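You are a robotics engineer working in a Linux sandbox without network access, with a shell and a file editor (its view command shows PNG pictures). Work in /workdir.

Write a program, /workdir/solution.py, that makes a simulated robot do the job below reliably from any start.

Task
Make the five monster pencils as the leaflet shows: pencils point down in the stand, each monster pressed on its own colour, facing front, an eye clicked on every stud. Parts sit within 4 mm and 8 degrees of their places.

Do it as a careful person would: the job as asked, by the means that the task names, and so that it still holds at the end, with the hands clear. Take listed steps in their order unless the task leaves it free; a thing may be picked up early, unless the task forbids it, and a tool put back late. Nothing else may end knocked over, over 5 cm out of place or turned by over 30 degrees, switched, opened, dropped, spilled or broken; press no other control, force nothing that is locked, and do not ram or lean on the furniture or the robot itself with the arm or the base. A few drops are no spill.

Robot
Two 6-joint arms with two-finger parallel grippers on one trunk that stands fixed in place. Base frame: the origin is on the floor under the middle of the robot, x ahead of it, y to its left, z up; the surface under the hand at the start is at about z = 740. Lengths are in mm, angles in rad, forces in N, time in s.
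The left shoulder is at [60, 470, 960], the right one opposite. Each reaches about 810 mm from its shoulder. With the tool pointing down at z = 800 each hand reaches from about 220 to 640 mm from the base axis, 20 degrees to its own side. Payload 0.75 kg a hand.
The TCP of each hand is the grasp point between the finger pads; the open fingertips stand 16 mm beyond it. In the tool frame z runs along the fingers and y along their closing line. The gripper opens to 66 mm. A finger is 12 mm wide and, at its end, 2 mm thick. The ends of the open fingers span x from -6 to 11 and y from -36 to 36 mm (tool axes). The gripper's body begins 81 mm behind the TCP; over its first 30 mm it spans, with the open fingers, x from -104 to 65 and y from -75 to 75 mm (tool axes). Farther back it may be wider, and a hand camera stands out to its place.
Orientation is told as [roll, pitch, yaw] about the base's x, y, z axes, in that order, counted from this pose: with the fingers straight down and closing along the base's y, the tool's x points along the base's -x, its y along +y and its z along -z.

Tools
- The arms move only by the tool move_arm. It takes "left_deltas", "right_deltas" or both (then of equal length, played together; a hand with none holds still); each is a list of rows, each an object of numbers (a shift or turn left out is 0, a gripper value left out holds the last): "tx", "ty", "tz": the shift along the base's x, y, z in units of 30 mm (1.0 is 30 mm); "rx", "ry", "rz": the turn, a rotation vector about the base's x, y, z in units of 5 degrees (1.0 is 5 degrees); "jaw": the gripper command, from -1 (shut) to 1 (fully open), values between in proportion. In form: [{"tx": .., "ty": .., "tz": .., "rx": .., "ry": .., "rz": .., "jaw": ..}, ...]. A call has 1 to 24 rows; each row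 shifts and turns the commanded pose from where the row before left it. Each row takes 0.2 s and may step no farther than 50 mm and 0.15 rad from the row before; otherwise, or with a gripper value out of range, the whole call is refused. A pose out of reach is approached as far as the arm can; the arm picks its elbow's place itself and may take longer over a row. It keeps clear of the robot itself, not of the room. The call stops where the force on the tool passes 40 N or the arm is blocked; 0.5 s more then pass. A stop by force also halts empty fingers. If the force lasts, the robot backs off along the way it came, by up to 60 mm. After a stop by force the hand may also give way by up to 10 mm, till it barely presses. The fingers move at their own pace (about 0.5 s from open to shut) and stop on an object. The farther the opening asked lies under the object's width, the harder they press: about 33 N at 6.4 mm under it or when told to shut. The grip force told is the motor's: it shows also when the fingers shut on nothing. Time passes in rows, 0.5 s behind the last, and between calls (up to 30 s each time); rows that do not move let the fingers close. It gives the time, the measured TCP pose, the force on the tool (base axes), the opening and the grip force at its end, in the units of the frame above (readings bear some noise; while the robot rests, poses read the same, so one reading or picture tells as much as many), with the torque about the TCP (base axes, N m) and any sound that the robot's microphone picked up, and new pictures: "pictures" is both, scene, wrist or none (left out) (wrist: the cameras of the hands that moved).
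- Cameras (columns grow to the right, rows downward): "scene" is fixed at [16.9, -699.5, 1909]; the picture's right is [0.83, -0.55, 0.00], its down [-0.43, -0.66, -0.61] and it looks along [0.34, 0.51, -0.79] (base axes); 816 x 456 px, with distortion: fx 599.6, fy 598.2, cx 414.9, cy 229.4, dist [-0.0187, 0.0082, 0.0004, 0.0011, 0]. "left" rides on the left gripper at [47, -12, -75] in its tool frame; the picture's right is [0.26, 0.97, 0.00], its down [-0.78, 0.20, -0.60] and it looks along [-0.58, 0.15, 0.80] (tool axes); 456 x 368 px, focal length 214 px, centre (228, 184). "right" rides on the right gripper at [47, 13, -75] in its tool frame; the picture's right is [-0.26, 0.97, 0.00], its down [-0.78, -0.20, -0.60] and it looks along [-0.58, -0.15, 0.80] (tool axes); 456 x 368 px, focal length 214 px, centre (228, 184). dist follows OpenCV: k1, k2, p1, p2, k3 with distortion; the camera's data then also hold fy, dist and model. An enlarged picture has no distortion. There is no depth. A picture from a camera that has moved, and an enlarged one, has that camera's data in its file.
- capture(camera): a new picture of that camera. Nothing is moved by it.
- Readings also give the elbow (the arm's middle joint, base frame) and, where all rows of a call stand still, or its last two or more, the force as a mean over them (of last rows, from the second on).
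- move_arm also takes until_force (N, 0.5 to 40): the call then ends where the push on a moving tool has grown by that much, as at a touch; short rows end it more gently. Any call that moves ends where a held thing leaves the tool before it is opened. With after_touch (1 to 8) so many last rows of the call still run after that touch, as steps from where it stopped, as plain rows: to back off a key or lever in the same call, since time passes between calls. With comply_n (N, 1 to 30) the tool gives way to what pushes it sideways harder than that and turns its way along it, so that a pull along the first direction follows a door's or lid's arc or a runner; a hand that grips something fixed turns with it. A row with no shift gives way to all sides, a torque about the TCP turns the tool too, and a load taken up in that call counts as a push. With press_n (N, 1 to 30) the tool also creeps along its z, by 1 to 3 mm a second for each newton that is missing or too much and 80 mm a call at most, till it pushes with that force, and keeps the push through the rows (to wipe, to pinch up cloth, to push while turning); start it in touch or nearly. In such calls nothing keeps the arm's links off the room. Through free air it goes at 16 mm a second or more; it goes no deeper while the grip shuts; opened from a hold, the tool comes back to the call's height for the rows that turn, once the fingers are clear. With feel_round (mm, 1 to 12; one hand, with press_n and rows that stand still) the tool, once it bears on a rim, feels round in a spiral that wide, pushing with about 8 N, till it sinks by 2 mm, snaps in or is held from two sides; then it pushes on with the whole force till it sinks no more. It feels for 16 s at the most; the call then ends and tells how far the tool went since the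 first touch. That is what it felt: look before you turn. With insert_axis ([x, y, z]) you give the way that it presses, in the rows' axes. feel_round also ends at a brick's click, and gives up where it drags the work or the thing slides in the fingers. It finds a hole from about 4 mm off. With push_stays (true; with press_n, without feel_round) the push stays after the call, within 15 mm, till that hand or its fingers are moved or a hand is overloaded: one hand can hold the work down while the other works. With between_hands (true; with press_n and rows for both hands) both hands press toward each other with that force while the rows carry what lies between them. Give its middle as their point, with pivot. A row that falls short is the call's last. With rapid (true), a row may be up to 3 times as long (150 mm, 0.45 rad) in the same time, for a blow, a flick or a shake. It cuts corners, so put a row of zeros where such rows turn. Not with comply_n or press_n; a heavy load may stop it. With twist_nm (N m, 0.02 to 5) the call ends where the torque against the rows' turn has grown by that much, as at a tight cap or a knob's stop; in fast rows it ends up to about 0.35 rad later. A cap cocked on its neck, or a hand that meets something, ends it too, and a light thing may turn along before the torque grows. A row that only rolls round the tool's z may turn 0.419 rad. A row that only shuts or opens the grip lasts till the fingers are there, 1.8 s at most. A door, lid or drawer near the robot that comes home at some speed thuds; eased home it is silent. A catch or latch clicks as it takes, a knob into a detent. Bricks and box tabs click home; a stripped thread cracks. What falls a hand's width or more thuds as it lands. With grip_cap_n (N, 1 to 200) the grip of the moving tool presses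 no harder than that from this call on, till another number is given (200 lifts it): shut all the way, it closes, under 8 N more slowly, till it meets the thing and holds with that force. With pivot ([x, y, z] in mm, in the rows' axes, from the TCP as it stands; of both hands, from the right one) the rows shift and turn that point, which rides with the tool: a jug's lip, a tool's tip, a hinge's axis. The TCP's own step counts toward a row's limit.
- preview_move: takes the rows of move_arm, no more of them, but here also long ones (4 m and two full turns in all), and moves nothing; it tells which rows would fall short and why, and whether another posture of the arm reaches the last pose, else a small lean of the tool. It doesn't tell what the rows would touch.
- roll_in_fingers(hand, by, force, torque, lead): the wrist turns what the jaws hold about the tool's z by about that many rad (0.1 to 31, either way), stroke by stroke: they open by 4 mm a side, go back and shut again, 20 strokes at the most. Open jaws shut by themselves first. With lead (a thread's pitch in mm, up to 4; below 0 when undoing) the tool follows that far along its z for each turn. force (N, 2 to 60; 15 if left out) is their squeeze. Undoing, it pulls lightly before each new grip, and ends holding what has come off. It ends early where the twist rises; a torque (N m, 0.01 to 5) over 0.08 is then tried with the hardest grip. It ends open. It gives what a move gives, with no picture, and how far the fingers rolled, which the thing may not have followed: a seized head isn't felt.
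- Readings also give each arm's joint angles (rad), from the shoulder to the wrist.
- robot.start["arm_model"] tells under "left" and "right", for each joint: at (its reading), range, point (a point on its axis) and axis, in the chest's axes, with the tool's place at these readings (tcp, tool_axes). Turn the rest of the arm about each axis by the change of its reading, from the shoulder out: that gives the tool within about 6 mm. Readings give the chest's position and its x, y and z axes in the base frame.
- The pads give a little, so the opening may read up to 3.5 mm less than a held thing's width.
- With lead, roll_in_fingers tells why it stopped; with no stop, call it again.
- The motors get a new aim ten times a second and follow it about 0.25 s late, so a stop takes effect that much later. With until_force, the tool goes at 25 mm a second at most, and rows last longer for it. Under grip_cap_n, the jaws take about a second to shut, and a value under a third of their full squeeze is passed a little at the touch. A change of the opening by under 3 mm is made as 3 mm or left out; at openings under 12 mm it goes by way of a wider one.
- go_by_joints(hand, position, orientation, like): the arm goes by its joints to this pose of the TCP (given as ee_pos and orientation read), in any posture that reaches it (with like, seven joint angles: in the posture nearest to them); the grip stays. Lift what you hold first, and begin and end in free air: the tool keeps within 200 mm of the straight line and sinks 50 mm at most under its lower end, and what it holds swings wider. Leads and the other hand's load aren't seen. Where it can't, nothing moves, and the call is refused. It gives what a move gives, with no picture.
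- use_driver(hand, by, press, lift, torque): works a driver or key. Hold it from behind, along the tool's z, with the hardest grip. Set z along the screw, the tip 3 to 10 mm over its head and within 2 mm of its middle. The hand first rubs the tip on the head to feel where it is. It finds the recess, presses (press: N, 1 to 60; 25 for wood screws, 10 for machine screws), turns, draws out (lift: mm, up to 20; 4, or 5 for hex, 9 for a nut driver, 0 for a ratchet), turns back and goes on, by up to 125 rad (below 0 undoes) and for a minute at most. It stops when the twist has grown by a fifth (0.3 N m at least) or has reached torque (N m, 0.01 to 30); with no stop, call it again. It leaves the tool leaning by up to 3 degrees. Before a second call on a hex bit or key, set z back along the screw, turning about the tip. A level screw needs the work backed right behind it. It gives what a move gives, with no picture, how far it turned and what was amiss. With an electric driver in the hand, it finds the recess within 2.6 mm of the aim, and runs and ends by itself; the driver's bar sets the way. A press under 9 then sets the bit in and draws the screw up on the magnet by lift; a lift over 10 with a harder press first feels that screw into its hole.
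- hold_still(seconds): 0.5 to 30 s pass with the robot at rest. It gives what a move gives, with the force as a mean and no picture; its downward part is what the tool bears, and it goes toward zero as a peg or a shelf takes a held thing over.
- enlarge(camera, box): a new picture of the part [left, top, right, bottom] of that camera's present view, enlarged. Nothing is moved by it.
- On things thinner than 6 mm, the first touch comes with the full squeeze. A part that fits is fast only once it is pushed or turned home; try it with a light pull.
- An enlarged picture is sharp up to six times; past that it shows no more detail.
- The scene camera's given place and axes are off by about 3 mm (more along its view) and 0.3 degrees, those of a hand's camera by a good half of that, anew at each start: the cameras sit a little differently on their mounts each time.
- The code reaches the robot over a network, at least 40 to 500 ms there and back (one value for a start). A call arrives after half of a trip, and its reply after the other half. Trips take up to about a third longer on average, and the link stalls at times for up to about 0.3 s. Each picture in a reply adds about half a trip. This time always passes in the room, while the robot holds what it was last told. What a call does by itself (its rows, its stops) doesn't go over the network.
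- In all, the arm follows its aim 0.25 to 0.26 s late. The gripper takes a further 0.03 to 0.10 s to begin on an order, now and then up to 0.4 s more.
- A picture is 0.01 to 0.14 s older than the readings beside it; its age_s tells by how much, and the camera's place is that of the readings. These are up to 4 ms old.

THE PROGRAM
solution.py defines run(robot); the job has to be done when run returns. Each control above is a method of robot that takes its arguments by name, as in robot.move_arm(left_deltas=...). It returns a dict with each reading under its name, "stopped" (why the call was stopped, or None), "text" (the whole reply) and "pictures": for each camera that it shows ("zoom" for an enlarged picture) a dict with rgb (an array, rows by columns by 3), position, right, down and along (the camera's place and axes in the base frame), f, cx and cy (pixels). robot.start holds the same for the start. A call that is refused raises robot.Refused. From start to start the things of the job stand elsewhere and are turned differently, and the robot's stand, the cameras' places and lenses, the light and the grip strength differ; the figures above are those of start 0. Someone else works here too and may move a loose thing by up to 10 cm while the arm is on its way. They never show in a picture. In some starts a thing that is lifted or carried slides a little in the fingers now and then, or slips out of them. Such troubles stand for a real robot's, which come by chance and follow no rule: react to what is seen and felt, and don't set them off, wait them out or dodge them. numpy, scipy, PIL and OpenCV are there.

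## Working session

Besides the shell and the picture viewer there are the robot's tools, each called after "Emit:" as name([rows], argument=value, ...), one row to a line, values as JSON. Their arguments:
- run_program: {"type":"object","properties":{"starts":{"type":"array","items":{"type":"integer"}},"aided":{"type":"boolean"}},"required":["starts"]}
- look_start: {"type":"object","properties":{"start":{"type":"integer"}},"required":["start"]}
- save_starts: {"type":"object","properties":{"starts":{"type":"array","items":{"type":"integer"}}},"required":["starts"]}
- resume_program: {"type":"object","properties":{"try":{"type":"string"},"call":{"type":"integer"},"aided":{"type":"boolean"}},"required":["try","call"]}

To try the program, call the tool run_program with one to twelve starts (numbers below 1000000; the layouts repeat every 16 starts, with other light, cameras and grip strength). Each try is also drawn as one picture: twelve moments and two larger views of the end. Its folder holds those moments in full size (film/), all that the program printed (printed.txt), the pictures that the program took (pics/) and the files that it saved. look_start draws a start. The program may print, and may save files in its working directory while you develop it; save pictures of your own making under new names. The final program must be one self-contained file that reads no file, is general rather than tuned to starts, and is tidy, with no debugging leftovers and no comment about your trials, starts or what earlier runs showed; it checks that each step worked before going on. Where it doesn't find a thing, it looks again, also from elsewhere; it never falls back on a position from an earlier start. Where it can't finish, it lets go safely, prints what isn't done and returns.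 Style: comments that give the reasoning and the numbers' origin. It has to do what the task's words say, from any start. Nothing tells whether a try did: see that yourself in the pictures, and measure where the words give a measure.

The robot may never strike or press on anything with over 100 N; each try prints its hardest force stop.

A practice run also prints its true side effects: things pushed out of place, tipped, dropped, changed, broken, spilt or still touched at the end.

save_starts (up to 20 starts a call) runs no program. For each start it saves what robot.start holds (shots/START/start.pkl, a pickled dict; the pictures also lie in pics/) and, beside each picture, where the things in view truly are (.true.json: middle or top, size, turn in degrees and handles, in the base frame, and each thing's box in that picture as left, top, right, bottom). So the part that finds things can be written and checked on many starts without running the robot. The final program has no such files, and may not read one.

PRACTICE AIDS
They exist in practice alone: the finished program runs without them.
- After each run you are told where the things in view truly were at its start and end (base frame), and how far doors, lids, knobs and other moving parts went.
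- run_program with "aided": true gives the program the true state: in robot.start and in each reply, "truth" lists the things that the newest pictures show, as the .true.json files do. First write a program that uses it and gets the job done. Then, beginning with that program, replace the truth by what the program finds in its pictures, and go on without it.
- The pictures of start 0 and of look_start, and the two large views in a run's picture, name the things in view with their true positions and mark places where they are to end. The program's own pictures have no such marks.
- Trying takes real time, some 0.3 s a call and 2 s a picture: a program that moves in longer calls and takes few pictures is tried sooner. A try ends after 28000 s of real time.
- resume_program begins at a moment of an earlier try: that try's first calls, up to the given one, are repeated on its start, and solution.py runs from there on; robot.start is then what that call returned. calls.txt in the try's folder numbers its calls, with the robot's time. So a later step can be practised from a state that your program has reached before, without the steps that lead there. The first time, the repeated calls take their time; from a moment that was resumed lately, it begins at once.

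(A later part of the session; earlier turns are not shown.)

```bash
cd /workdir && cat src/f_close.py src/g_world.py src/i_survey.py
```

```text
# ---------------------------------------------------------------- finding things in close-ups

# A monster's own axes: x from its face to its back, z up, the origin 27 over its socket's mouth.
# An eye's are alike, with the origin in the middle of the ball.
SOCKET, FLANGE, STUD_APART = -27., 22., 11.5
EYE_RADIUS = 9.5
TWO_EYED = 'purple', 'orange', 'red'
DARK_MOUTHED = 'green', 'orange'


def studs_of(colour):
    """Middles of the flanges' tops, in the monster's axes."""
    return np.array([[0, y, FLANGE] for y in ((STUD_APART, -STUD_APART) if colour in TWO_EYED else (0,))])


def pale(patch):
    """White plastic or yarn: hardly coloured, and not much darker than the brightest round it."""
    bright = np.percentile(patch.grey, 97)
    return ramp(patch.blur(patch.saturation, 0.2), 0.42, 0.22) * ramp(patch.grey, 0.2 * bright, 0.4 * bright)


def grooves(patch):
    """The shade without an eye's fine grooves, how deep those are, and how free of dye each point is."""
    shade = np.log(patch.grey + 20)
    filled = cv2.morphologyEx(shade, cv2.MORPH_CLOSE, np.ones((5, 5)))
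    return filled, patch.blur(filled - patch.blur(shade, 0.1), 0.3), ramp(patch.blur(patch.saturation, 0.3), 0.4, 0.2)


def ball_score(patch):
    """An eye's ball: white, ribbed where the mat is smooth, and with a round edge."""
    filled, ribs, undyed = grooves(patch)
    ribs = ribs * undyed
    ribs = np.clip(ribs / (np.percentile(ribs, 100 - 8 * min(1, 2000 / patch.step ** 2 / ribs.size)) + 1e-3), 0, 1)
    white, disc = ramp(filled - np.percentile(filled, 97), -0.7, -0.2) * undyed, patch.disc(EYE_RADIUS + 0.3)
    ribbed = patch.contrast(ribs, disc, 2.2) + patch.mean(ribs, disc) - patch.ring(ribs, 11, 14)
    return (patch.rim(filled, patch.disc(EYE_RADIUS), 0.3, 0.03) + ribbed / 2) * patch.mean(white, disc) ** 2


def pupil_score(patch):
    """A pupil: a black bead, 6 across, with no black round it."""
    bright = np.percentile(patch.grey, 90)
    return patch.contrast(ramp(patch.grey, 0.42 * bright, 0.25 * bright) * patch.open, patch.disc(3), 1.5)


def seated_score(patch, monster):
    """An eye on its stud. It may be in the hand's shade or before the white leaflet, so its pupil counts too."""
    filled, ribs, undyed = grooves(patch)
    white = undyed * ramp(filled - np.log(np.percentile(patch.grey, 90) + 20), -1.2, -0.8)
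    ribs, disc = ramp(ribs, 0.01, 0.06) * white, patch.disc(EYE_RADIUS + 0.3)
    with_collar = disc | patch.outline(13, cylinder(6, -EYE_HEIGHT - 2.3, 0))
    ball = patch.contrast(white, with_collar, 2) + patch.contrast(ribs, disc, 2.2) + patch.mean(ribs, disc)
    pupil = patch.blur(cv2.dilate(np.maximum(pupil_score(patch), 0), np.ones((13, 13))), 1)       # it may look a little aside
    return np.maximum(ball, 0) * patch.mean(white, disc) ** 2 * (0.3 + patch.seen_from(pupil, monster.axes @ PUPIL))


def stud_score(patch, colour):
    """The middle of a stud's flange, 12 across under a pin 5 high, by its white against the yarn."""
    yarn, stud = patch.tint(colour), patch.outline(11, cylinder(6, -2.3, 0), cylinder(2.2, 0, 5))
    return patch.contrast(pale(patch) * (1 - yarn) - yarn, stud, 2) / 2


def sight_ball(view, guess, reach):
    patch = Patch(view, guess, reach + 14)
    return patch.peak(ball_score(patch), reach)


def sight_stud(view, colour, guess, reach):
    patch = Patch(view, guess, reach + 14)
    return patch.peak(stud_score(patch, colour), reach)


def sight_crown(view, monster, guess, reach, turns=np.radians(np.arange(-12, 13, 4))):
    """The middle between a monster's studs, by these or by the eyes on them; and which turn fits."""
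    patch, studs = Patch(view, guess, reach + 30), studs_of(monster.colour) * [1, 1, 0]
    scores = [seated_score(patch, monster) if k in monster.eyes else stud_score(patch, monster.colour)
              for k in range(len(studs))]
    roots = np.sqrt(np.maximum(scores, 0))      # so that two faint studs count more than one plain one
    studs[list(monster.eyes), 2] = EYE_HEIGHT
    # The guess may be 8 too near or too far, which is 6 per cent of the distance.
    found = [(patch.peak(np.mean([patch.seen_from(root, turn(2, angle) @ monster.axes @ stud * scale)
                                  for root, stud in zip(roots, studs)], 0) ** 2, reach), angle)
             for angle, scale in (itertools.product(turns, (0.94, 1, 1.06)) if len(studs) > 1 else [(0., 1)])]
    return max(found, key=lambda f: f[0].score)


def sight_pupil(view, guess, reach):
    patch = Patch(view, guess, reach + 6)
    return patch.peak(pupil_score(patch), reach)


def sight_seated(view, monster, stud, reach):
    patch = Patch(view, monster.eyes[stud].place, reach + 18)
    return patch.peak(seated_score(patch, monster), reach)


def sight_top(view, colour, guess, reach):
    """A standing pencil's blunt end: the lead, 2 across, in even, bare wood, with the painted shaft under it."""
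    patch = Patch(view, guess, reach + 12)
    patch.grey = patch.rgb[..., 0] - 0.4 * np.minimum(patch.rgb[..., 2], patch.rgb[..., 0])     # a glinting lead is dark in this
    squash = abs(patch.sight[2])
    end, paint = patch.outline(12, cylinder(3.8, 0, 0)), patch.hued(colour) * ramp(patch.saturation, 0.1, 0.3)
    shaft = patch.mean(paint, patch.outline(12, cylinder(2.8, -14, 0)) > end)       # sunlight may bleach it
    mean, square, saturation = (patch.ring(image, 1.6, 3, squash) for image in (patch.grey, patch.grey ** 2, patch.saturation))
    wood = np.interp(saturation, [0.04, 0.12, 0.55, 0.68], [0, 1, 1, 0])
    even = ramp(np.sqrt(np.abs(square - mean ** 2)) / (mean + 3), 0.25, 0.08)
    return patch.peak(patch.dark_spot(1, 2.2, squash) * wood * even * (0.9 + 0.6 * shaft), reach)


def sight_shaft(view, colour, guess, reach):
    """The middle of a standing pencil, 7.5 thick, at the height of the guess."""
    patch = Patch(view, guess, reach + 10)
    across, along = np.abs(np.moveaxis(patch.offsets(8), -1, 0))
    paint = patch.tint(colour)
    score = patch.mean(paint, (across < 3.7) & (along < 6)) - patch.mean(paint, (across > 3.7) & (across < 6) & (along < 6))
    return patch.peak(score * (np.abs(patch.at[..., 1]) < 0.1), reach)


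def sight_foot(view, monster):
    """The middle of a held monster's flat underside, seen level: its outline is alike on both sides."""
    patch = Patch(view, monster.place + (SOCKET + 12) * UP, 32)
    yarn = patch.blur(patch.tint(monster.colour, 1.5), 1) > 0.7      # without its hair; the stand tinges it from below
    middle = len(yarn) // 2

    def extent(lines):
        return np.logical_and.accumulate(lines, 1).sum(1) * patch.step

    under = np.median(extent(yarn.T[middle - 40:middle + 41, middle::-1]))
    band = yarn[np.abs(patch.at[:, 0, 1] + under - 7) < 4.5]      # the fingers end 15 over the underside
    right, left = extent(band[:, middle:]), extent(band[:, middle::-1])
    # Seen at a slant, the nearer end of an oval (half axes 19 and 13, or 19 and 17) looks larger.
    wide = monster.axes[:, 1]
    nearer = (190 if monster.colour in TWO_EYED else 70) * (wide @ patch.sight) * (wide @ patch.directions[0])
    across = np.median(right - left) / 2 + nearer / norm(patch.centre - view.place)
    log('   foot', under, across, np.std(right - left) / 2, np.median(right + left))  #dev
    whole = (right + left > 22) & (right + left < 50) & (np.abs(right - left - 2 * across) < 3.5)
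    return Sighting(view.place, patch.centre + np.array([across, -under]) @ patch.directions, whole.mean() * (3 < under < 21))


def face_turn(view, colour, place, axes, turns):
    """Of these turns about its own z, the one that puts a monster's mouth where it shows; its plainness."""
    patch = Patch(view, place, 34)
    depth, bulge = (16.5, 0.004) if colour in TWO_EYED else (18.5, 0.02)
    y, z = np.meshgrid(np.arange(-13.5, 14, 0.5), np.arange(-6.5, 7, 0.5))
    if colour in DARK_MOUTHED:      # a smile of black thread, 15 wide, with less colour than the yarn round it
        chroma = patch.value * patch.saturation
        thread = ramp(patch.blur(chroma, 0.3) / (patch.blur(chroma, 2.5) + 3), 0.85, 0.35)
        mouth, rest = (np.abs(y) < 7.5) & (np.abs(z + 2 - 0.075 * y * y) < 0.7), 1
    else:                           # a white zigzag
        yarn = np.median(patch.value[(patch.tint(colour) > 0.5) | (norm(patch.at, axis=2) < 3)])
        thread = patch.blur(ramp(patch.saturation, 0.42, 0.22) * ramp(patch.value, 0.6 * yarn, 0.9 * yarn), 0.5)
        mouth, rest = (np.abs(y) < 8.5) & (np.abs(z) < 3), 2
    body, found = patch.blur(patch.hued(colour), 1), [(0., 0.)]
    for angle, height in itertools.product(turns, np.arange(-15, -5, 0.5)):
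        turned = axes @ turn(2, angle)
        if turned[:, 0] @ patch.sight > 0.55:
            sight = place + np.stack([bulge * y * y - depth, y, z + height], -1) @ turned.T - view.place
            on_patch = view.place + sight * ((place - view.place) @ patch.sight / (sight @ patch.sight))[..., None]
            at = ((on_patch - place) @ patch.directions.T / patch.step + len(thread) // 2).astype(np.float32)
            seen, around = (cv2.remap(image, at, None, cv2.INTER_LINEAR) for image in (thread, body))
            found.append(((seen[mouth].mean() - rest * seen[~mouth].mean()) * around[~mouth].mean(), angle))
    scores, angles = np.array(found).T
    off = wrap(angles - angles[scores.argmax()])
    weight = np.maximum(scores - 0.8 * scores.max(), 0) * (np.abs(off) < 0.3) + 1e-12
    return angles[scores.argmax()] + weight @ off / weight.sum(), scores.max()


# ---------------------------------------------------------------- the things on the table

# Each kind as a rounded box in its own axes: half sizes and radius. A pencil's z runs from its
# point to its end.
BODIES = {'pencil': ((0, 0, 83.5), 4.), 'monster': ((4, 10, 9), 13.), 'eye': ((0, 0, 0), 9.5)}


class Part:
    """A pencil, monster or eye, with its origin and axes as last known."""

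    def __init__(self, kind, colour, place=np.zeros(3), axes=np.eye(3)):
        self.kind, self.colour, self.place, self.axes = kind, colour, place, axes
        self.known = False      # it has had a close look since it was last moved
        self.placed, self.doubt = False, 0.
        self.checked = False    # it has been seen in its place
        self.eyes, self.finished = {}, False    # of a monster: its eyes by their studs, and seen so

    def __str__(self):
        return '%s %s' % (self.colour, self.kind)

    def move(self, place, axes):
        """Note a new pose; the eyes on a monster go along."""
        self.place, self.axes = place, axes
        for stud, eye in self.eyes.items():
            eye.move(self.stud(stud) + EYE_HEIGHT * axes[:, 2], axes)

    def stud(self, index):
        return self.place + self.axes @ studs_of(self.colour)[index]

    def bare_studs(self):
        return [k for k in range(len(studs_of(self.colour))) if k not in self.eyes]

    def solid(self):
        return solid(self.place, *BODIES[self.kind], self.axes)

    def balls(self):
        """Balls that fill it, in its own axes."""
        half, radius = BODIES[self.kind]
        centres = np.transpose(combinations(*(np.linspace(-h, h, int(np.ceil(h / radius)) + 1) for h in half)))
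        return np.c_[centres, np.full(len(centres), radius)]


def lying(way):
    """Axes of a lying pencil; its x, which is ahead once it stands, points down."""
    return np.stack([-UP, np.cross(way, -UP), way], 1)


class World:
    """What is known of the table. Until it is surveyed, all up to 80 over it counts as solid."""

    def __init__(self):
        self.surveyed, self.level, self.holes = False, MAT, None
        self.pencils, self.monsters = ({c: Part(kind, c) for c in COLOURS} for kind in ('pencil', 'monster'))
        self.eyes, self.fixtures, self.pegs = [], [], {}
        self.blanks = []        # where an eye seemed to be and none was

    def parts(self):
        return [*self.pencils.values(), *self.monsters.values(), *self.eyes]

    def hole(self, colour):
        return self.holes[list(COLOURS).index(colour)]

    def pencil_top(self, colour):
        """Where an upright pencil ends; that is also the origin of the monster on it."""
        return self.hole(colour) + (PENCIL_LENGTH - HOLE_DEPTH) * UP

    def front(self):
        """The stand's axes: x from its front to its back."""
        return turn(2, heading(self.holes[0] - self.holes[-1]) - np.pi / 2)

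    def solids(self, without=()):
        """The mat, the robot's own plate (up to x 215 and z 833), the stand, and then all else."""
        mat = solid([600, 0, self.level - 500], (600, 1500, 500))
        plate = solid([-285, 0, 333], (500, 1500, 500), 4)
        if self.holes is None:
            return [mat, plate, solid([600, 0, MAT], (400, 1500, 80))]
        stand = solid(self.holes.mean(0) - STAND_HEIGHT / 2 * UP, (*STAND_HALF, STAND_HEIGHT / 2), 0, self.front())
        return [mat, plate, stand] + self.fixtures + [part.solid() for part in self.parts() if part not in without]


# ---------------------------------------------------------------- the survey

# Poses of the right hand (x, y, z, azimuth, tilt, roll); the left's are their mirror image, 100
# farther left, as the mat is. The first set looks down on the whole table. The second looks out
# from widely different postures, which the calibration needs.
OVERHEAD = [(x, y, 980, azimuth, -18, 0) for x, y, azimuth in (
    (350, -400, 10), (350, -270, 10), (410, -205, -20), (330, -30, -20), (350, -75, 10), (290, -140, 40), (410, -205, 40))]
OUTWARD = [(370, -170, 930, 20, -10, 0), (330, -300, 1050, 35, 30, 0), (500, -300, 940, 55, 45, 0),
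           (500, -80, 1000, 5, 45, 0), (420, 30, 920, -10, 55, 0), (370, -170, 910, 10, 65, 0),
           (450, -150, 1000, 20, 45, 70), (470, -170, 990, 20, 45, -70), (520, 70, 960, 35, 50, 0)]
TABLE = np.array([470., 65., 0.]), (250, 535)       # middle and half sizes of what the arms reach


def sweep(rig, poses):
    """Pictures with both hands, as (arm, reading, picture); from higher where things are in the way.

    Each further attempt looks from other places.
    """
    shift, shots = 35 * np.array([np.sin(3 * rig.failures), np.sin(4 * rig.failures), 0]), []
    for arm in rig.arms:
        rig.other(arm).park()
        for x, y, z, azimuth, tilt, roll in poses:
            places = shift + [x, y * arm.side + 50 * (1 - arm.side), z] + np.outer([0, 30, 60, 90], UP)
            q = arm.joints(places, tool(azimuth * arm.side, tilt, roll * arm.side))
            q = q[arm.clearance(q, arm.obstacles()) > 25]
            if len(q):
                arm.travel(q[0], hold=1, jaw=OPEN)
                picture = arm.picture()
                shots.append((arm, arm.reading, picture))
    return shots


def views_of(shots):
    return [arm.view(picture, reading) for arm, reading, picture in shots]


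def white_balance(arm, views):
    """The gains that make the mat grey. Under the hand it is the bluer half; wood is the other."""
    mat = Mosaic(views, np.array([440., 100 - 200 * arm.side, MAT]), (120, 200), 8)
    pixels = mat.rgb[mat.seen & (mat.value < 250)] + 1
    blue = pixels[:, 2] / pixels[:, 0]
    return 1 / np.median((pixels / pixels.mean(1, keepdims=True))[blue > np.median(blue)], 0)


def over_table(world, views, height, step):
    return Mosaic(views, TABLE[0] + (world.level + height) * UP, TABLE[1], step)


def locate_stand(world, views):
    """Find the stand; what stands in it goes along."""
    holes, score = find_holes(over_table(world, views, STAND_HEIGHT, 2))
    log('  stand', holes[2], score)  #dev
    if score < (0.15 if world.surveyed else 0.25):      # pencils hide the holes
        raise Trouble('the stand is not to be seen')
    for part in *world.pencils.values(), *world.monsters.values():
        if part.placed:
            part.move(part.place + holes[list(COLOURS).index(part.colour)] - world.hole(part.colour), part.axes)
    world.holes = holes


def locate_loose(world, views):
    """Find the parts on the table: in their rack, on their pegs or on the mat.

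    One that was placed but not yet seen in its place may have fallen, so it is looked for too.
    """
    sheets = [over_table(world, views, height, 2) for height in (PENCIL_HEIGHT, 4)]
    for pencil in (p for p in world.pencils.values() if not p.checked):
        place, way, score = max((find_pencil(sheet, pencil.colour) for sheet in sheets), key=lambda f: f[2])
        log('  found', pencil, place, way * 10, score)  #dev
        if score > 0.12:
            pencil.move(place, lying(way))
            pencil.placed = False
        elif not pencil.placed:
            raise Trouble('the %s is not to be seen' % pencil)
    sheet = over_table(world, views, PEG_HEIGHT + 5, 3)
    for monster in (m for m in world.monsters.values() if not m.checked):
        place, score = find_monster(sheet, monster.colour)
        log('  found', monster, place, score)  #dev
        if score > 0.4:
            peg = world.pegs.setdefault(monster.colour, place - 5 * UP)
            monster.move(np.r_[place[:2], peg[2] if norm(place - peg) < 15 else world.level - SOCKET], monster.axes)
            monster.placed = monster.known = False
        elif not monster.placed:
            raise Trouble('the %s is not to be seen' % monster)
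    world.eyes = [eye for eye in world.eyes if eye.placed]
    sheet = over_table(world, views, EYE_HEIGHT + PUPIL[2], 1)
    allowed = 1. * (distance(sheet.grid, world.solids()[1:]) > 6)
    for blank in world.blanks:
        allowed[norm(sheet.grid - blank, axis=2) < 20] *= 0.6
    pupils = find_pupils(sheet, allowed, sum(len(studs_of(colour)) for colour in COLOURS) - len(world.eyes))
    for place, score in (pupil for pupil in pupils if pupil[1] > 0.12):
        world.eyes.append(Part('eye', 'white', place - PUPIL))
        world.eyes[-1].doubt = ramp(score / pupils[0][1], 0.75, 0.4)
    log('  eyes', [(p[:2].round().tolist(), round(float(s), 2)) for p, s in pupils], find_pupils(sheet, allowed, len(pupils) + 1)[-1])  #dev


def first_survey(rig):
    """Calibrate, then find the stand, the fixtures and all parts."""
    world = rig.world = World()
    overhead = sweep(rig, OVERHEAD)
    shots = overhead + sweep(rig, OUTWARD)
    marks = calibrate(rig, shots)
    for arm in rig.arms:
        arm.balance = arm.balance * white_balance(arm, views_of(shot for shot in overhead if shot[0] is arm))
    views = views_of(shots)
    pickle.dump([v.__dict__ for v in views], open('over.pkl', 'wb'))  #dev
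    # The calibration leaves all heights off by a few mm alike: by as much as makes the pencils sharpest.
    rack, rises = over_table(world, views, PENCIL_HEIGHT, 2), np.arange(-8, 8.1, 0.5)
    middle = np.median([find_pencil(rack, colour)[0] for colour in COLOURS], 0)
    world.level += rises[np.argmax([Mosaic(views, middle + (rise + 0.7) * UP, 90, 1).agreement() for rise in rises])]
    locate_stand(world, views)
    world.fixtures.append(find_leaflet(marks))
    locate_loose(world, views)
    for pencil in world.pencils.values():       # the rack's two rails
        world.fixtures += [solid(pencil.place + pencil.axes @ [11, 0, along], (8, 22, 7), 0, pencil.axes)
                           for along in (-42, 48)]
    world.fixtures += [solid(peg - 20 * UP, (0, 0, 20), 4) for peg in world.pegs.values()]
    world.surveyed = True
    log('level', world.level)  #dev


def survey_again(rig):
    views = views_of(sweep(rig, OVERHEAD))
    pickle.dump([v.__dict__ for v in views], open('over%d.pkl' % rig.calls, 'wb'))  #dev
    locate_stand(rig.world, views)
    locate_loose(rig.world, views)
```

```bash
cd /workdir && cat src/b_arm.py
```

```text
# ---------------------------------------------------------------- the arms

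# Link lengths and joint ranges are those of robot.start["arm_model"], less its idle third joint.
# The wrist's pitch is kept above 0.25 and the elbow above 0.6: where two axes line up, or the
# arm is straight, rows fall short.
UPPER_ARM = np.array([59.55, 0., 300.])
FOREARM, HAND = 300., 199.7
LOWEST = np.array([-3.0, -1.75, 0.6, -2.98, 0.25, -2.98])
HIGHEST = np.array([3.0, 1.17, 2.95, 2.98, 2.1, 2.98])
# Measured on the joints: how far an aim has to reverse before the joint follows (friction),
# how far a joint hangs under its aim, and how far it gives for each N mm of load.
PLAY = np.array([5, 34, 12, 7, 7, 7]) * 1e-3
SAG = np.array([0, 16, 5, 0, 2, 0]) * 1e-3
GIVE = np.array([4, 5, 1.5, 17, 3.5, 40]) * 1e-6
OPEN = 66.
PARKED = np.array([0.25, -0.5, 2.1, 0., 1.3, 0.2])      # drawn back, high over its own side


def hand_balls(side, gap):
    """Balls (x, y, z, radius in tool axes) that fill the hand at an opening.

    A finger is a wedge, 12 wide and 2.5 thick at its end and 58 by 20 at its root. Behind the
    fingers come their rail, the motor, the camera on one side and its counterweight on the other.
    """
    balls = []
    for z, across, finger in itertools.product((14.8, 11, 6, 0, -9, -21, -36, -54), (-1, 0, 1), (-1, 1)):
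        back = 17 - z
        radius = 1.25 + 0.128 * back
        balls.append((2.5 - 0.035 * back + across * (5.7 + 0.33 * back - radius),
                      finger * (gap / 2 + 1.25 + 0.238 * back), z, radius))
    balls += [(x, y, -84, 13) for x in (-6, 18) for y in np.linspace(-63, 63, 8)]
    balls += [(-3, 0, z, 40) for z in (-125, -160, -200)]
    balls += [(53, 15 * side, -81, 17), (38, 12 * side, -95, 16), (-82, 0, -105, 30), (-50, 0, -120, 22)]
    return np.array(balls, float)


def way_out(R):
    """The way off a part: in the plane between the pads, half way between upward and backward."""
    return unit(UP - R[2, 1] * R[:, 1] - R[:, 2])


class Grip(NamedTuple):
    """A part's origin and axes in the tool's axes; or arrays of them, for many grips."""
    at: np.ndarray
    axes: np.ndarray

    def pose(self, place, axes):
        """The tool's pose when the part has this one."""
        R = axes @ np.swapaxes(self.axes, -1, -2)
        return place - (R @ self.at[..., None])[..., 0], R

    def only(self, index):
        return Grip(self.at[index], self.axes[index])


class Arm:
    """One arm: its kinematics, what it must keep clear of, and its moves.

    `q` are the true joint angles (the readings plus the calibrated offsets). The tool
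    move_arm takes shifts of a commanded pose; `aim` is that pose, kept as joint readings.
    """

    def __init__(self, rig, name):
        self.rig, self.name = rig, name
        self.side = 1 if name == 'right' else -1
        self.shoulder = np.array([60., -470. * self.side, 960.])
        self.offset = np.zeros(6)
        self.slack = np.zeros(6)        # which end of its play each joint lies at
        self.held = self.origin = None      # the part in the hand and where it lay
        self.grip = self.imprint = None     # how it sits there and how it looked when gripped
        self.balance = np.ones(3)       # the camera's white balance
        self.reading = None
        start = rig.robot.start
        self.read(start)
        self.aim = self.reading.copy()
        p, R = self.pose()
        camera = (start.get('pictures') or {}).get(name) or rig.robot.capture(camera=name)['pictures'][name]  #dev
        #final camera = start['pictures'][name]
        axes = Rotation.from_matrix(np.stack([camera[k] for k in ('right', 'down', 'along')], 1)).as_matrix()
        self.mount = self.told_mount = R.T @ (camera['position'] - p), R.T @ axes
        self.lens = camera['f'], np.array([camera['cx'], camera['cy']]), np.array(camera['rgb'].shape[1::-1])

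    # -- kinematics

    def chain(self, q):
        """Elbow, wrist, TCP and tool axes for one set of joint angles or an array of them."""
        waist = turn(2, self.side * q[..., 0])
        elbow = self.shoulder + waist @ turn(1, q[..., 1]) @ UPPER_ARM
        forearm = waist @ turn(1, q[..., 1] + q[..., 2])
        wrist = elbow + FOREARM * forearm[..., 2]
        R = forearm @ turn(2, self.side * q[..., 3]) @ turn(1, q[..., 4]) @ turn(2, self.side * q[..., 5])
        return elbow, wrist, wrist + HAND * R[..., 2], R

    def joints(self, p, R):
        """Joint angles for tool poses, elbow up and wrist pitched forward; NaN out of reach."""
        w = p - HAND * R[..., 2] - self.shoulder
        upper, crank = norm(UPPER_ARM), np.arctan2(UPPER_ARM[0], UPPER_ARM[2])
        bend = np.arccos(np.clip(((w * w).sum(-1) - upper ** 2 - FOREARM ** 2) / (2 * upper * FOREARM), -1, 1))
        lean = (np.arctan2(norm(w[..., :2], axis=-1), w[..., 2])
                - np.arctan2(FOREARM * np.sin(bend), upper + FOREARM * np.cos(bend)))
        M = np.swapaxes(turn(2, heading(w)) @ turn(1, lean + bend), -1, -2) @ R
        q = np.stack([self.side * heading(w), lean - crank, bend + crank,
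                      self.side * np.arctan2(M[..., 1, 2], M[..., 0, 2]), np.arccos(np.clip(M[..., 2, 2], -1, 1)),
                      self.side * np.arctan2(M[..., 2, 1], -M[..., 2, 0])], -1)
        return np.where(((q > LOWEST) & (q < HIGHEST)).all(-1, keepdims=True), q, np.nan)

    def jacobian(self, q, point=np.zeros(3)):
        """Shift of a point of the tool (three rows) and its turn (three more) for each joint."""
        _, _, p, R = self.chain(np.r_[[q], q + 1e-5 * np.eye(6)])
        p = p + R @ point
        return np.c_[p[1:] - p[0], turn_between(R[0], R[1:])].T / 1e-5

    @staticmethod
    def strain(q):
        """Zero well within the joints' ranges, one at an end of one, infinite out of reach."""
        margin = np.minimum(q - LOWEST, HIGHEST - q)
        return np.nan_to_num((np.maximum(1 - margin / 0.35, 0) ** 2).sum(-1), nan=np.inf)

    @property
    def q(self):
        return self.reading + self.offset

    def pose(self):
        return self.chain(self.q)[2:]

    def where(self, point):
        p, R = self.pose()
        return p + R @ point

    def local(self, point):
        p, R = self.pose()
        return R.T @ (point - p)

    def read(self, reply):
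        """Take over a reply. The joint readings are coarse (1.5 mrad), so the told pose refines them."""
        q = np.delete(reply[self.name + '_joint angles'], 2)
        _, _, p, R = self.chain(q)
        told = Rotation.from_euler('xyz', reply[self.name + '_orientation']).as_matrix() @ DOWNWARD
        weight = 1 / np.repeat([0.12, 1e-3, 6e-4], [3, 3, 6])
        miss = np.r_[reply[self.name + '_ee_pos'] - p, turn_between(R, told), np.zeros(6)]
        q = q + np.linalg.lstsq(np.r_[self.jacobian(q), np.eye(6)] * weight[:, None], miss * weight, rcond=None)[0]
        if self.reading is not None:    # a joint that creeps toward its aim uses up its slack
            self.slack = np.clip(self.slack - (q - self.reading), -PLAY / 2, PLAY / 2)
        self.reading = q
        self.gap = reply[self.name + '_finger_gap']
        self.force = np.array(reply.get(self.name + '_mean force', reply[self.name + '_force']))
        if self.held:
            self.held.move(self.where(self.grip.at), self.pose()[1] @ self.grip.axes)

    def hold(self, part):
        """Note that the part, where it now is, rides with the tool."""
        self.held, self.grip = part, Grip(self.local(part.place), self.pose()[1].T @ part.axes)
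        part.known = False

    def lose(self):
        """Note that the hand is empty; gives what it held."""
        part, self.held, self.grip = self.held, None, None
        return part

    # -- keeping clear

    def solids(self, q=None):
        """This arm as an obstacle for the other one."""
        elbow, wrist, p, R = self.chain(self.q if q is None else q)
        half = self.gap / 2
        return ([rod(self.shoulder, elbow, 55), rod(elbow, wrist, 48), rod(wrist, p - 125 * R[:, 2], 42),
                 solid(p + R @ [6, 0, -84], (24, 75, 12), 0, R),
                 solid(p + R @ [0, 0, -50], (24, half + 22, 22), 3, R),
                 solid(p + R @ [2, 0, -18], (15, half + 12, 12), 2, R),
                 solid(p + R @ [2, 0, 5], (9, half + 5, 11), 1, R)]
                + [solid(p + R @ b[:3], radius=b[3]) for b in hand_balls(self.side, 0)[-4:]])

    def balls(self):
        """Balls that fill the hand as it now is, and then its load."""
        balls = hand_balls(self.side, self.gap)
        if self.held:
            load = self.held.balls()
            balls = np.r_[balls, np.c_[self.grip.at + load[:, :3] @ self.grip.axes.T, load[:, 3]]]
        return balls

    def clearance(self, q, solids, gap=None):
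        """Least distance of hand, forearm and load from the solids; -inf for a pose out of reach.

        With a gap, it is that of the hand alone at this opening.
        """
        q = np.atleast_2d(q)
        clear = np.full(len(q), -np.inf)
        reached = ~np.isnan(q[:, 0])
        elbow, wrist, p, R = self.chain(q[reached])
        balls = self.balls() if gap is None else hand_balls(self.side, gap)
        forearm = elbow[:, None] + np.linspace(0, 0.85, 6)[:, None] * (wrist - elbow)[:, None]
        points = np.concatenate([p[:, None] + balls[:, :3] @ np.swapaxes(R, 1, 2), forearm], 1)
        clear[reached] = (distance(points, solids) - np.r_[balls[:, 3], np.full(6, 45)]).min(1, initial=np.inf)
        return clear

    def obstacles(self, without=()):
        return self.rig.world.solids((self.held, *without)) + self.rig.other(self).solids()

    def between(self, q0, q1, step):
        """Joint angles from q0 (left out) to q1, so close that no part of the hand moves over `step`."""
        lever = np.array([650, 650, 480, 220, 220, 130])
        n = int(max(norm((q1 - q0) * lever) / step, np.abs(q1 - q0).sum() / 0.145)) + 1   # a row turns 0.15 at most
        return q0 + (q1 - q0) * np.arange(1, n + 1)[:, None] / n

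    def route(self, goal, solids):
        """Corners of a clear way in joint space: straight, or by random poses above the two ends."""
        ends = np.array([self.q, goal])
        at_ends = self.clearance(ends, solids)
        tcp = self.chain(ends)[2]

        def clear(q0, q1, strict):
            # 22 mm covers the arm's lag and sag; next to an end the room there has to do
            way = self.between(q0, q1, 14)
            from_ends = norm(self.chain(way)[2][:, None] - tcp, axis=2)
            wanted = np.minimum((at_ends - 3 + 0.25 * strict * from_ends).min(1), 12 + 10 * strict)
            return (self.clearance(way, solids) > wanted).all()

        if clear(*ends, 1):
            return [goal]
        rng = np.random.default_rng(self.rig.calls)
        trees = [[[ends[0]]], [[ends[1]]]]
        for attempt in range(900):
            k, strict, wild = attempt % 2, ramp(attempt, 700, 60), rng.random()
            branch = trees[k][rng.integers(len(trees[k]))] if attempt % 6 > 1 and attempt > 30 else trees[k][0]
            _, _, p, R = self.chain(branch[-1])
            via = self.joints(p + rng.uniform([-120, -60, 0], [30, 60, 140]) * [wild, wild, 1],
                              rotation(rng.normal(0, 0.15 * wild, 3)) @ R)
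            if np.isnan(via[0]) or attempt % 5 == 4:
                via = branch[-1] + rng.uniform(0.1, 0.7, 6) * (PARKED - branch[-1])
            if not clear(branch[-1], via, strict):
                continue
            trees[k].append(branch + [via])
            for far in trees[1 - k][:1] + trees[1 - k][1:][-3:]:
                if clear(via, far[-1], strict):
                    corners = trees[k][-1] + far[::-1]
                    if attempt > 60: log('  route attempts', attempt)  #dev
                    return (corners[::-1] if k else corners)[1:]
        raise Trouble('no clear way for the %s arm' % self.name)

    # -- moving

    def send(self, aims, hold=0, jaw=None, **options):
        """Play joint aims as rows, then `hold` still rows. Gives the last reply."""
        _, _, p, R = self.chain(np.array([self.aim, *aims]))
        rows = []
        if len(aims):
            steps = np.c_[np.diff(p, axis=0) / 30, np.degrees(turn_between(R[:-1], R[1:])) / 5]
            rows = [dict(zip(('tx', 'ty', 'tz', 'rx', 'ry', 'rz'), step)) for step in steps.tolist()]
        rows += [{'tx': 0.} for _ in range(hold)]
        if jaw is not None:
            rows[0]['jaw'] = float(np.clip(2 * jaw / OPEN - 1, -1, 1))
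        for first in range(0, len(rows), 24):
            reply = self.rig.call('move_arm', **{self.name + '_deltas': rows[first:first + 24]}, **options)
            if reply['stopped']:        # the robot then takes the measured pose as the commanded one
                self.aim, self.slack = self.reading.copy(), np.zeros(6)
                raise Trouble('the %s arm was stopped: %s' % (self.name, reply['stopped']))
        if len(aims):
            self.aim = aims[-1].copy()
        return reply

    def follow(self, way, step, anew=False, **options):
        """Go through true joint angles. Each aim leads its joint by half the play, so none lags.

        A short move keeps the sag that the arm has now; a long one (`anew`) starts from the usual.
        """
        hang = -SAG if anew else self.aim - self.reading - self.slack
        slack, last, aims = self.slack, self.q, [self.aim]
        for q, size in zip(way, np.broadcast_to(step, len(way))):
            slack, last = np.clip(slack + 6 * (q - last), -PLAY / 2, PLAY / 2), q
            aims += list(self.between(aims[-1], q - self.offset + hang + slack, min(size, 28)))
        reply = self.send(aims[1:], **options)
        self.slack = slack
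        return reply

    def travel(self, goal, without=(), **options):
        """Go to joint angles by a clear way, slowly where things are near."""
        if np.isnan(goal).any():
            raise Trouble('the %s arm cannot reach its goal' % self.name)
        solids = self.obstacles(without)
        corners = [self.q] + self.route(goal, solids)
        way = np.concatenate([self.between(a, b, 24) for a, b in zip(corners, corners[1:])])
        room = self.clearance(way, solids)
        log('  travel', self.name, self.chain(goal)[2], len(corners) - 2, 'room', room.min())  #dev
        self.follow(way, np.clip(0.6 * room, 8, 28), anew=True, **options)
        if np.abs(self.aim - self.reading).max() > 0.07: log('   lag', (self.aim - self.reading) * 1000, self.reading * 10)  #dev
        (_, _, p, R), (_, _, aimed, turned) = self.chain(self.reading), self.chain(self.aim)
        if norm(aimed - p) > 40 or norm(turn_between(R, turned)) > 0.17:     # twice the most lag: a row fell short
            self.aim, self.slack = self.reading - SAG, np.zeros(6)
            raise Trouble('the %s arm did not get where it was sent' % self.name)

    def straight(self, p, R):
        """Joint angles along a straight line of the tool, about every 5 mm."""
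        p0, R0 = self.pose()
        swing = turn_between(R0, R)
        share = np.linspace(0, 1, int(max(norm(p - p0) / 5, norm(swing) / 0.03)) + 2)[1:, None]
        return self.joints(p0 + share * (p - p0), rotation(share * swing) @ R0)

    def slide(self, p, R=None, step=10, **options):
        """Move the tool straight to a pose, `step` mm a row."""
        way = self.straight(p, self.pose()[1] if R is None else R)
        if np.isnan(way).any() or np.abs(np.diff(np.r_[[self.q], way], axis=0)).max() > 0.4:
            raise Trouble('the %s arm cannot go straight there' % self.name)
        stride = max(1, int(step / 8))
        return self.follow(way[::-stride][::-1], 1.6 * step, **options)

    def retreat(self, shift):
        """Move the tool straight by so much, or as far as it reaches."""
        p, R = self.pose()
        way = self.straight(p + shift, R)
        way = way[np.logical_and.accumulate(np.abs(np.diff(np.r_[[self.q], way], axis=0)).max(1) < 0.2)]
        self.follow(way, 13, hold=1)

    def nudge(self, point, target, R, within, sink=0.):
        """One correction of a point of the tool toward a target, by the readings.

        A joint that has to reverse first crosses its play, which is uncertain; so this uses the
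        set of joints that promises the least miss, in units of `within`, that doubt counted in.
        With `sink`, the shoulder lowers the aim by so much while the others keep the line.
        """
        J, within = self.jacobian(self.q, point), np.array(within)
        miss = np.r_[target - self.where(point), turn_between(self.pose()[1], R)]
        used, drive = np.array(list(itertools.product((0., 1.), repeat=6))), np.zeros(6)
        if sink:
            drive[1] = sink / -J[2, 1]
            used, miss, within[2] = used[used[:, 1] == 0], miss - J @ drive, np.inf
            drive[1] += 0.8 * (np.sign(sink) * PLAY[1] / 2 - self.slack[1])
        J, miss = J / within[:, None], miss / within
        Js = J * used[:, None]
        moves = np.linalg.solve(np.swapaxes(Js, 1, 2) @ Js + 100 * np.eye(6), (miss @ Js)[..., None])[..., 0]
        cross = (np.sign(moves) * PLAY / 2 - self.slack) * used
        doubt = norm(J, axis=0) * (0.12 * np.abs(cross) + 0.15 * np.abs(moves))
        best = np.argmin(((moves @ J.T - miss) ** 2 + doubt ** 2).sum(1))
        change, before, slack = drive + moves[best] + 0.7 * cross[best], self.reading, self.slack
        reply = self.send(self.between(self.aim, self.aim + change, 20), hold=1)
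        went = self.reading - before
        self.slack = np.where((np.abs(went) > 2e-3) & (went * change > 0), np.sign(change) * PLAY / 2,
                              np.clip(slack + change - went, -PLAY / 2, PLAY / 2))
        return reply

    def settle(self, point, target, R, within, tries):
        """Correct till the miss (three shifts, three turns) is within bounds, or the tries are used up."""
        for attempt in range(tries + 1):
            miss = np.r_[target - self.where(point), turn_between(self.pose()[1], R)]
            if (np.abs(miss) < within).all() or attempt == tries:
                log('   settle', self.name, attempt, miss[:3], np.degrees(miss[3:]))  #dev
                return
            self.nudge(point, target, R, within)

    def drift(self, point):
        """How the tool turns for each mm that a point of it sinks while the wrist's joints rest."""
        J = self.jacobian(self.q, point)
        return J[3:, :3] @ np.linalg.solve(J[:3, :3], -UP)

    def give(self, point):
        """How far the shoulder gives for each newton that pushes a point of the tool upward."""
        return GIVE[1] * -self.jacobian(self.q, point)[2, 1]

    def lag(self, point):
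        """The shoulder's lag behind its aim, as a push downward at a point of the tool; friction is in it."""
        return (self.aim - self.reading)[1] / self.give(point)

    def relax(self, point, friction):
        """Aim at where the arm is, so that it pushes no more and stays when it lets go.

        `friction` is the lag at which the arm sank through free air.
        """
        self.slack, hang = np.array([0, PLAY[1] / 6, 0, 0, 0, 0]), -SAG
        hang[1] = friction * self.give(point) - PLAY[1] / 3
        self.send(self.between(self.aim, self.reading + hang, 20), hold=1)

    def draw(self, point, way, far):
        """Raise a point of the tool by `far` along a line, keeping to it by the readings.

        A part that has clicked is never pulled: it would bring its pencil along.
        """
        start, R = self.where(point), self.pose()[1]
        for _ in range(int(far / 6) + 4):
            risen = self.where(point)[2] - start[2]
            if risen > far or self.held and self.rig.clicked():
                break
            self.nudge(point, start + way * (risen + 5) / way[2], R, (0.6, 0.6, 1, 0.012, 0.012, 0.03), -6)
            log('    draw', self.where(point) - start - way * (self.where(point)[2] - start[2]) / way[2], self.where(point)[2] - start[2], np.degrees(turn_between(R, self.pose()[1])), self.force)  #dev

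    def fingers(self, gap, **options):
        return self.send([], hold=4, jaw=gap, **options)

    def park(self):
        if norm(self.q - PARKED) > 0.2:
            self.travel(PARKED)

    # -- its camera

    def view(self, picture, reading=None):
        _, _, p, R = self.chain(self.q if reading is None else reading + self.offset)
        view = View(picture, p + R @ self.mount[0], R @ self.mount[1], self.balance)
        balls = hand_balls(self.side, self.gap)[:48]
        for finger in balls[0::2], balls[1::2]:
            skin = finger[:, None, :3] + (finger[:, None, 3:] + 1) * np.r_[np.eye(3), -np.eye(3)]
            outline = np.clip(view.project(p + skin.reshape(-1, 3) @ R.T), -9999, 9999)
            cv2.fillConvexPoly(view.open, cv2.convexHull(outline.astype(np.int32)), 0)
        return view

    def picture(self):
        """The whole picture, taken at rest."""
        return self.send([], hold=1, pictures='wrist')['pictures'][self.name]

    def pixel(self, point):
        """Where the camera shows a point of the tool, and how many pixels a mm is there (more off its axis)."""
        seen = (point - self.mount[0]) @ self.mount[1]
        (f, middle, _), deep = self.lens, np.maximum(seen[..., 2], 1)
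        return f * seen[..., :2] / deep[..., None] + middle, f * norm(seen, axis=-1) / deep ** 2

    def outlook(self, points):
        """How many mm round points of the tool the camera shows, past the fingers and the load."""
        at, large = self.pixel(points)
        balls = self.balls() if self.held else hand_balls(self.side, OPEN)
        balls = balls[balls[:, 2] > -60]
        sight, to_ball = points - self.mount[0], balls[:, :3] - self.mount[0]
        apart = np.arccos(unit(sight) @ unit(to_ball).T) - balls[:, 3] / norm(to_ball, axis=1)
        return np.minimum(np.minimum(at, self.lens[2] - at).min(1) / large, apart.min(1) * norm(sight, axis=1))

    def enlarged(self, point, half):
        """An enlarged picture of all within `half` mm of a point of the tool."""
        (at, large), size = self.pixel(point), self.lens[2]
        if (at < 0).any() or (at > size).any():
            raise Trouble('the %s camera does not face the thing' % self.name)
        scale = np.clip(2 * half * large / size[1], 1 / 6, 1)      # six times enlarged is as sharp as it gets
        corner = np.clip(at - size * scale / 2, 0, size * (1 - scale))
        box = np.r_[corner, corner + size * scale].round().astype(int).tolist()
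        return self.rig.call('enlarge', camera=self.name, box=box)['pictures']['zoom']

    def zoom(self, point, half):
        picture = self.enlarged(self.local(point), half)
        view, (_, _, p, R) = self.view(picture), self.chain(self.reading)
        view.place += picture['position'] - p - R @ self.told_mount[0]      # the arm creeps on after a move
        self.rig.kept(view)  #dev
        return view


class View:
    """A picture with the calibrated place and axes (right, down, along) of its camera.

    `open` marks what the hand's own fingers leave free.
    """

    def __init__(self, picture, place, axes, balance):
        self.rgb = np.minimum(picture['rgb'] * balance, 255).astype(np.uint8)
        self.place, self.axes, self.open = place, axes, np.ones(self.rgb.shape[:2], np.uint8)
        self.f, self.middle = picture['f'], np.array([picture['cx'], picture['cy']])

    def project(self, points):
        seen = (points - self.place) @ self.axes
        return self.f * seen[..., :2] / np.maximum(seen[..., 2:], 1e-3) + self.middle

    def rays(self, pixels):
        flat = (np.asarray(pixels) - self.middle) / self.f
        return unit(np.concatenate([flat, np.ones_like(flat[..., :1])], -1) @ self.axes.T)

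    def sample(self, points, image=None):
        """The picture (or one made from it) at a 2D array of points; zero outside it."""
        at = np.clip(self.project(points) - 0.5, -9, 9999).astype(np.float32)
        return cv2.remap(self.rgb if image is None else image, at[..., 0], at[..., 1], cv2.INTER_LINEAR)


class Rig:
    """The robot's two arms and the world that they work in."""

    def __init__(self, robot, world):
        self.robot, self.world, self.calls, self.heard = robot, world, 0, ''
        self.failures = 0       # attempts in a row that went wrong
        self.truth, self.nviews, self.tag = robot.start.get('truth'), 0, ''  #dev
        self.arms = Arm(self, 'left'), Arm(self, 'right')

    def other(self, arm):
        return self.arms[arm is self.arms[0]]

    def clicked(self):
        """Whether a snap was heard since a part was last gripped."""
        return 'snap' in self.heard

    def whim(self, shape):
        """Random costs that grow with each failure, so that the next attempt goes another way."""
        return min(self.failures, 4) * np.random.default_rng(self.calls).random(shape)

    def call(self, name, **arguments):
        try:
            reply = getattr(self.robot, name)(**arguments)
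        except self.robot.Refused as refusal:
            raise Trouble('the robot refused: %s' % refusal) from refusal
        self.calls += 1
        self.heard += ''.join(line for line in reply['text'].splitlines() if line.startswith('heard'))
        self.time = reply.get('time', getattr(self, 'time', 0))  #dev
        self.truth = reply.get('truth', self.truth)  #dev
        for line in reply['text'].split('\n'):  #dev
            if not line.startswith(('time', 'left_', 'right_', 'left: ', 'right: ', 'chest', 'taken', 'stops so', 'left joints', 'right joints')) and 'times; it' not in line: log('    >>', self.calls, line)  #dev
        if 'left_joint angles' in reply:
            for arm in self.arms:
                arm.read(reply)
        return reply

    def kept(self, view):  #dev
        self.nviews += 1; view.n = self.nviews; view.truth = self.truth; view.tag = self.tag; view.hands = [(a.pose(), a.gap) for a in self.arms]  #dev
        with open('views.pkl', 'ab') as f: pickle.dump({**view.__dict__, 'call': self.calls}, f)  #dev
        return view  #dev
```

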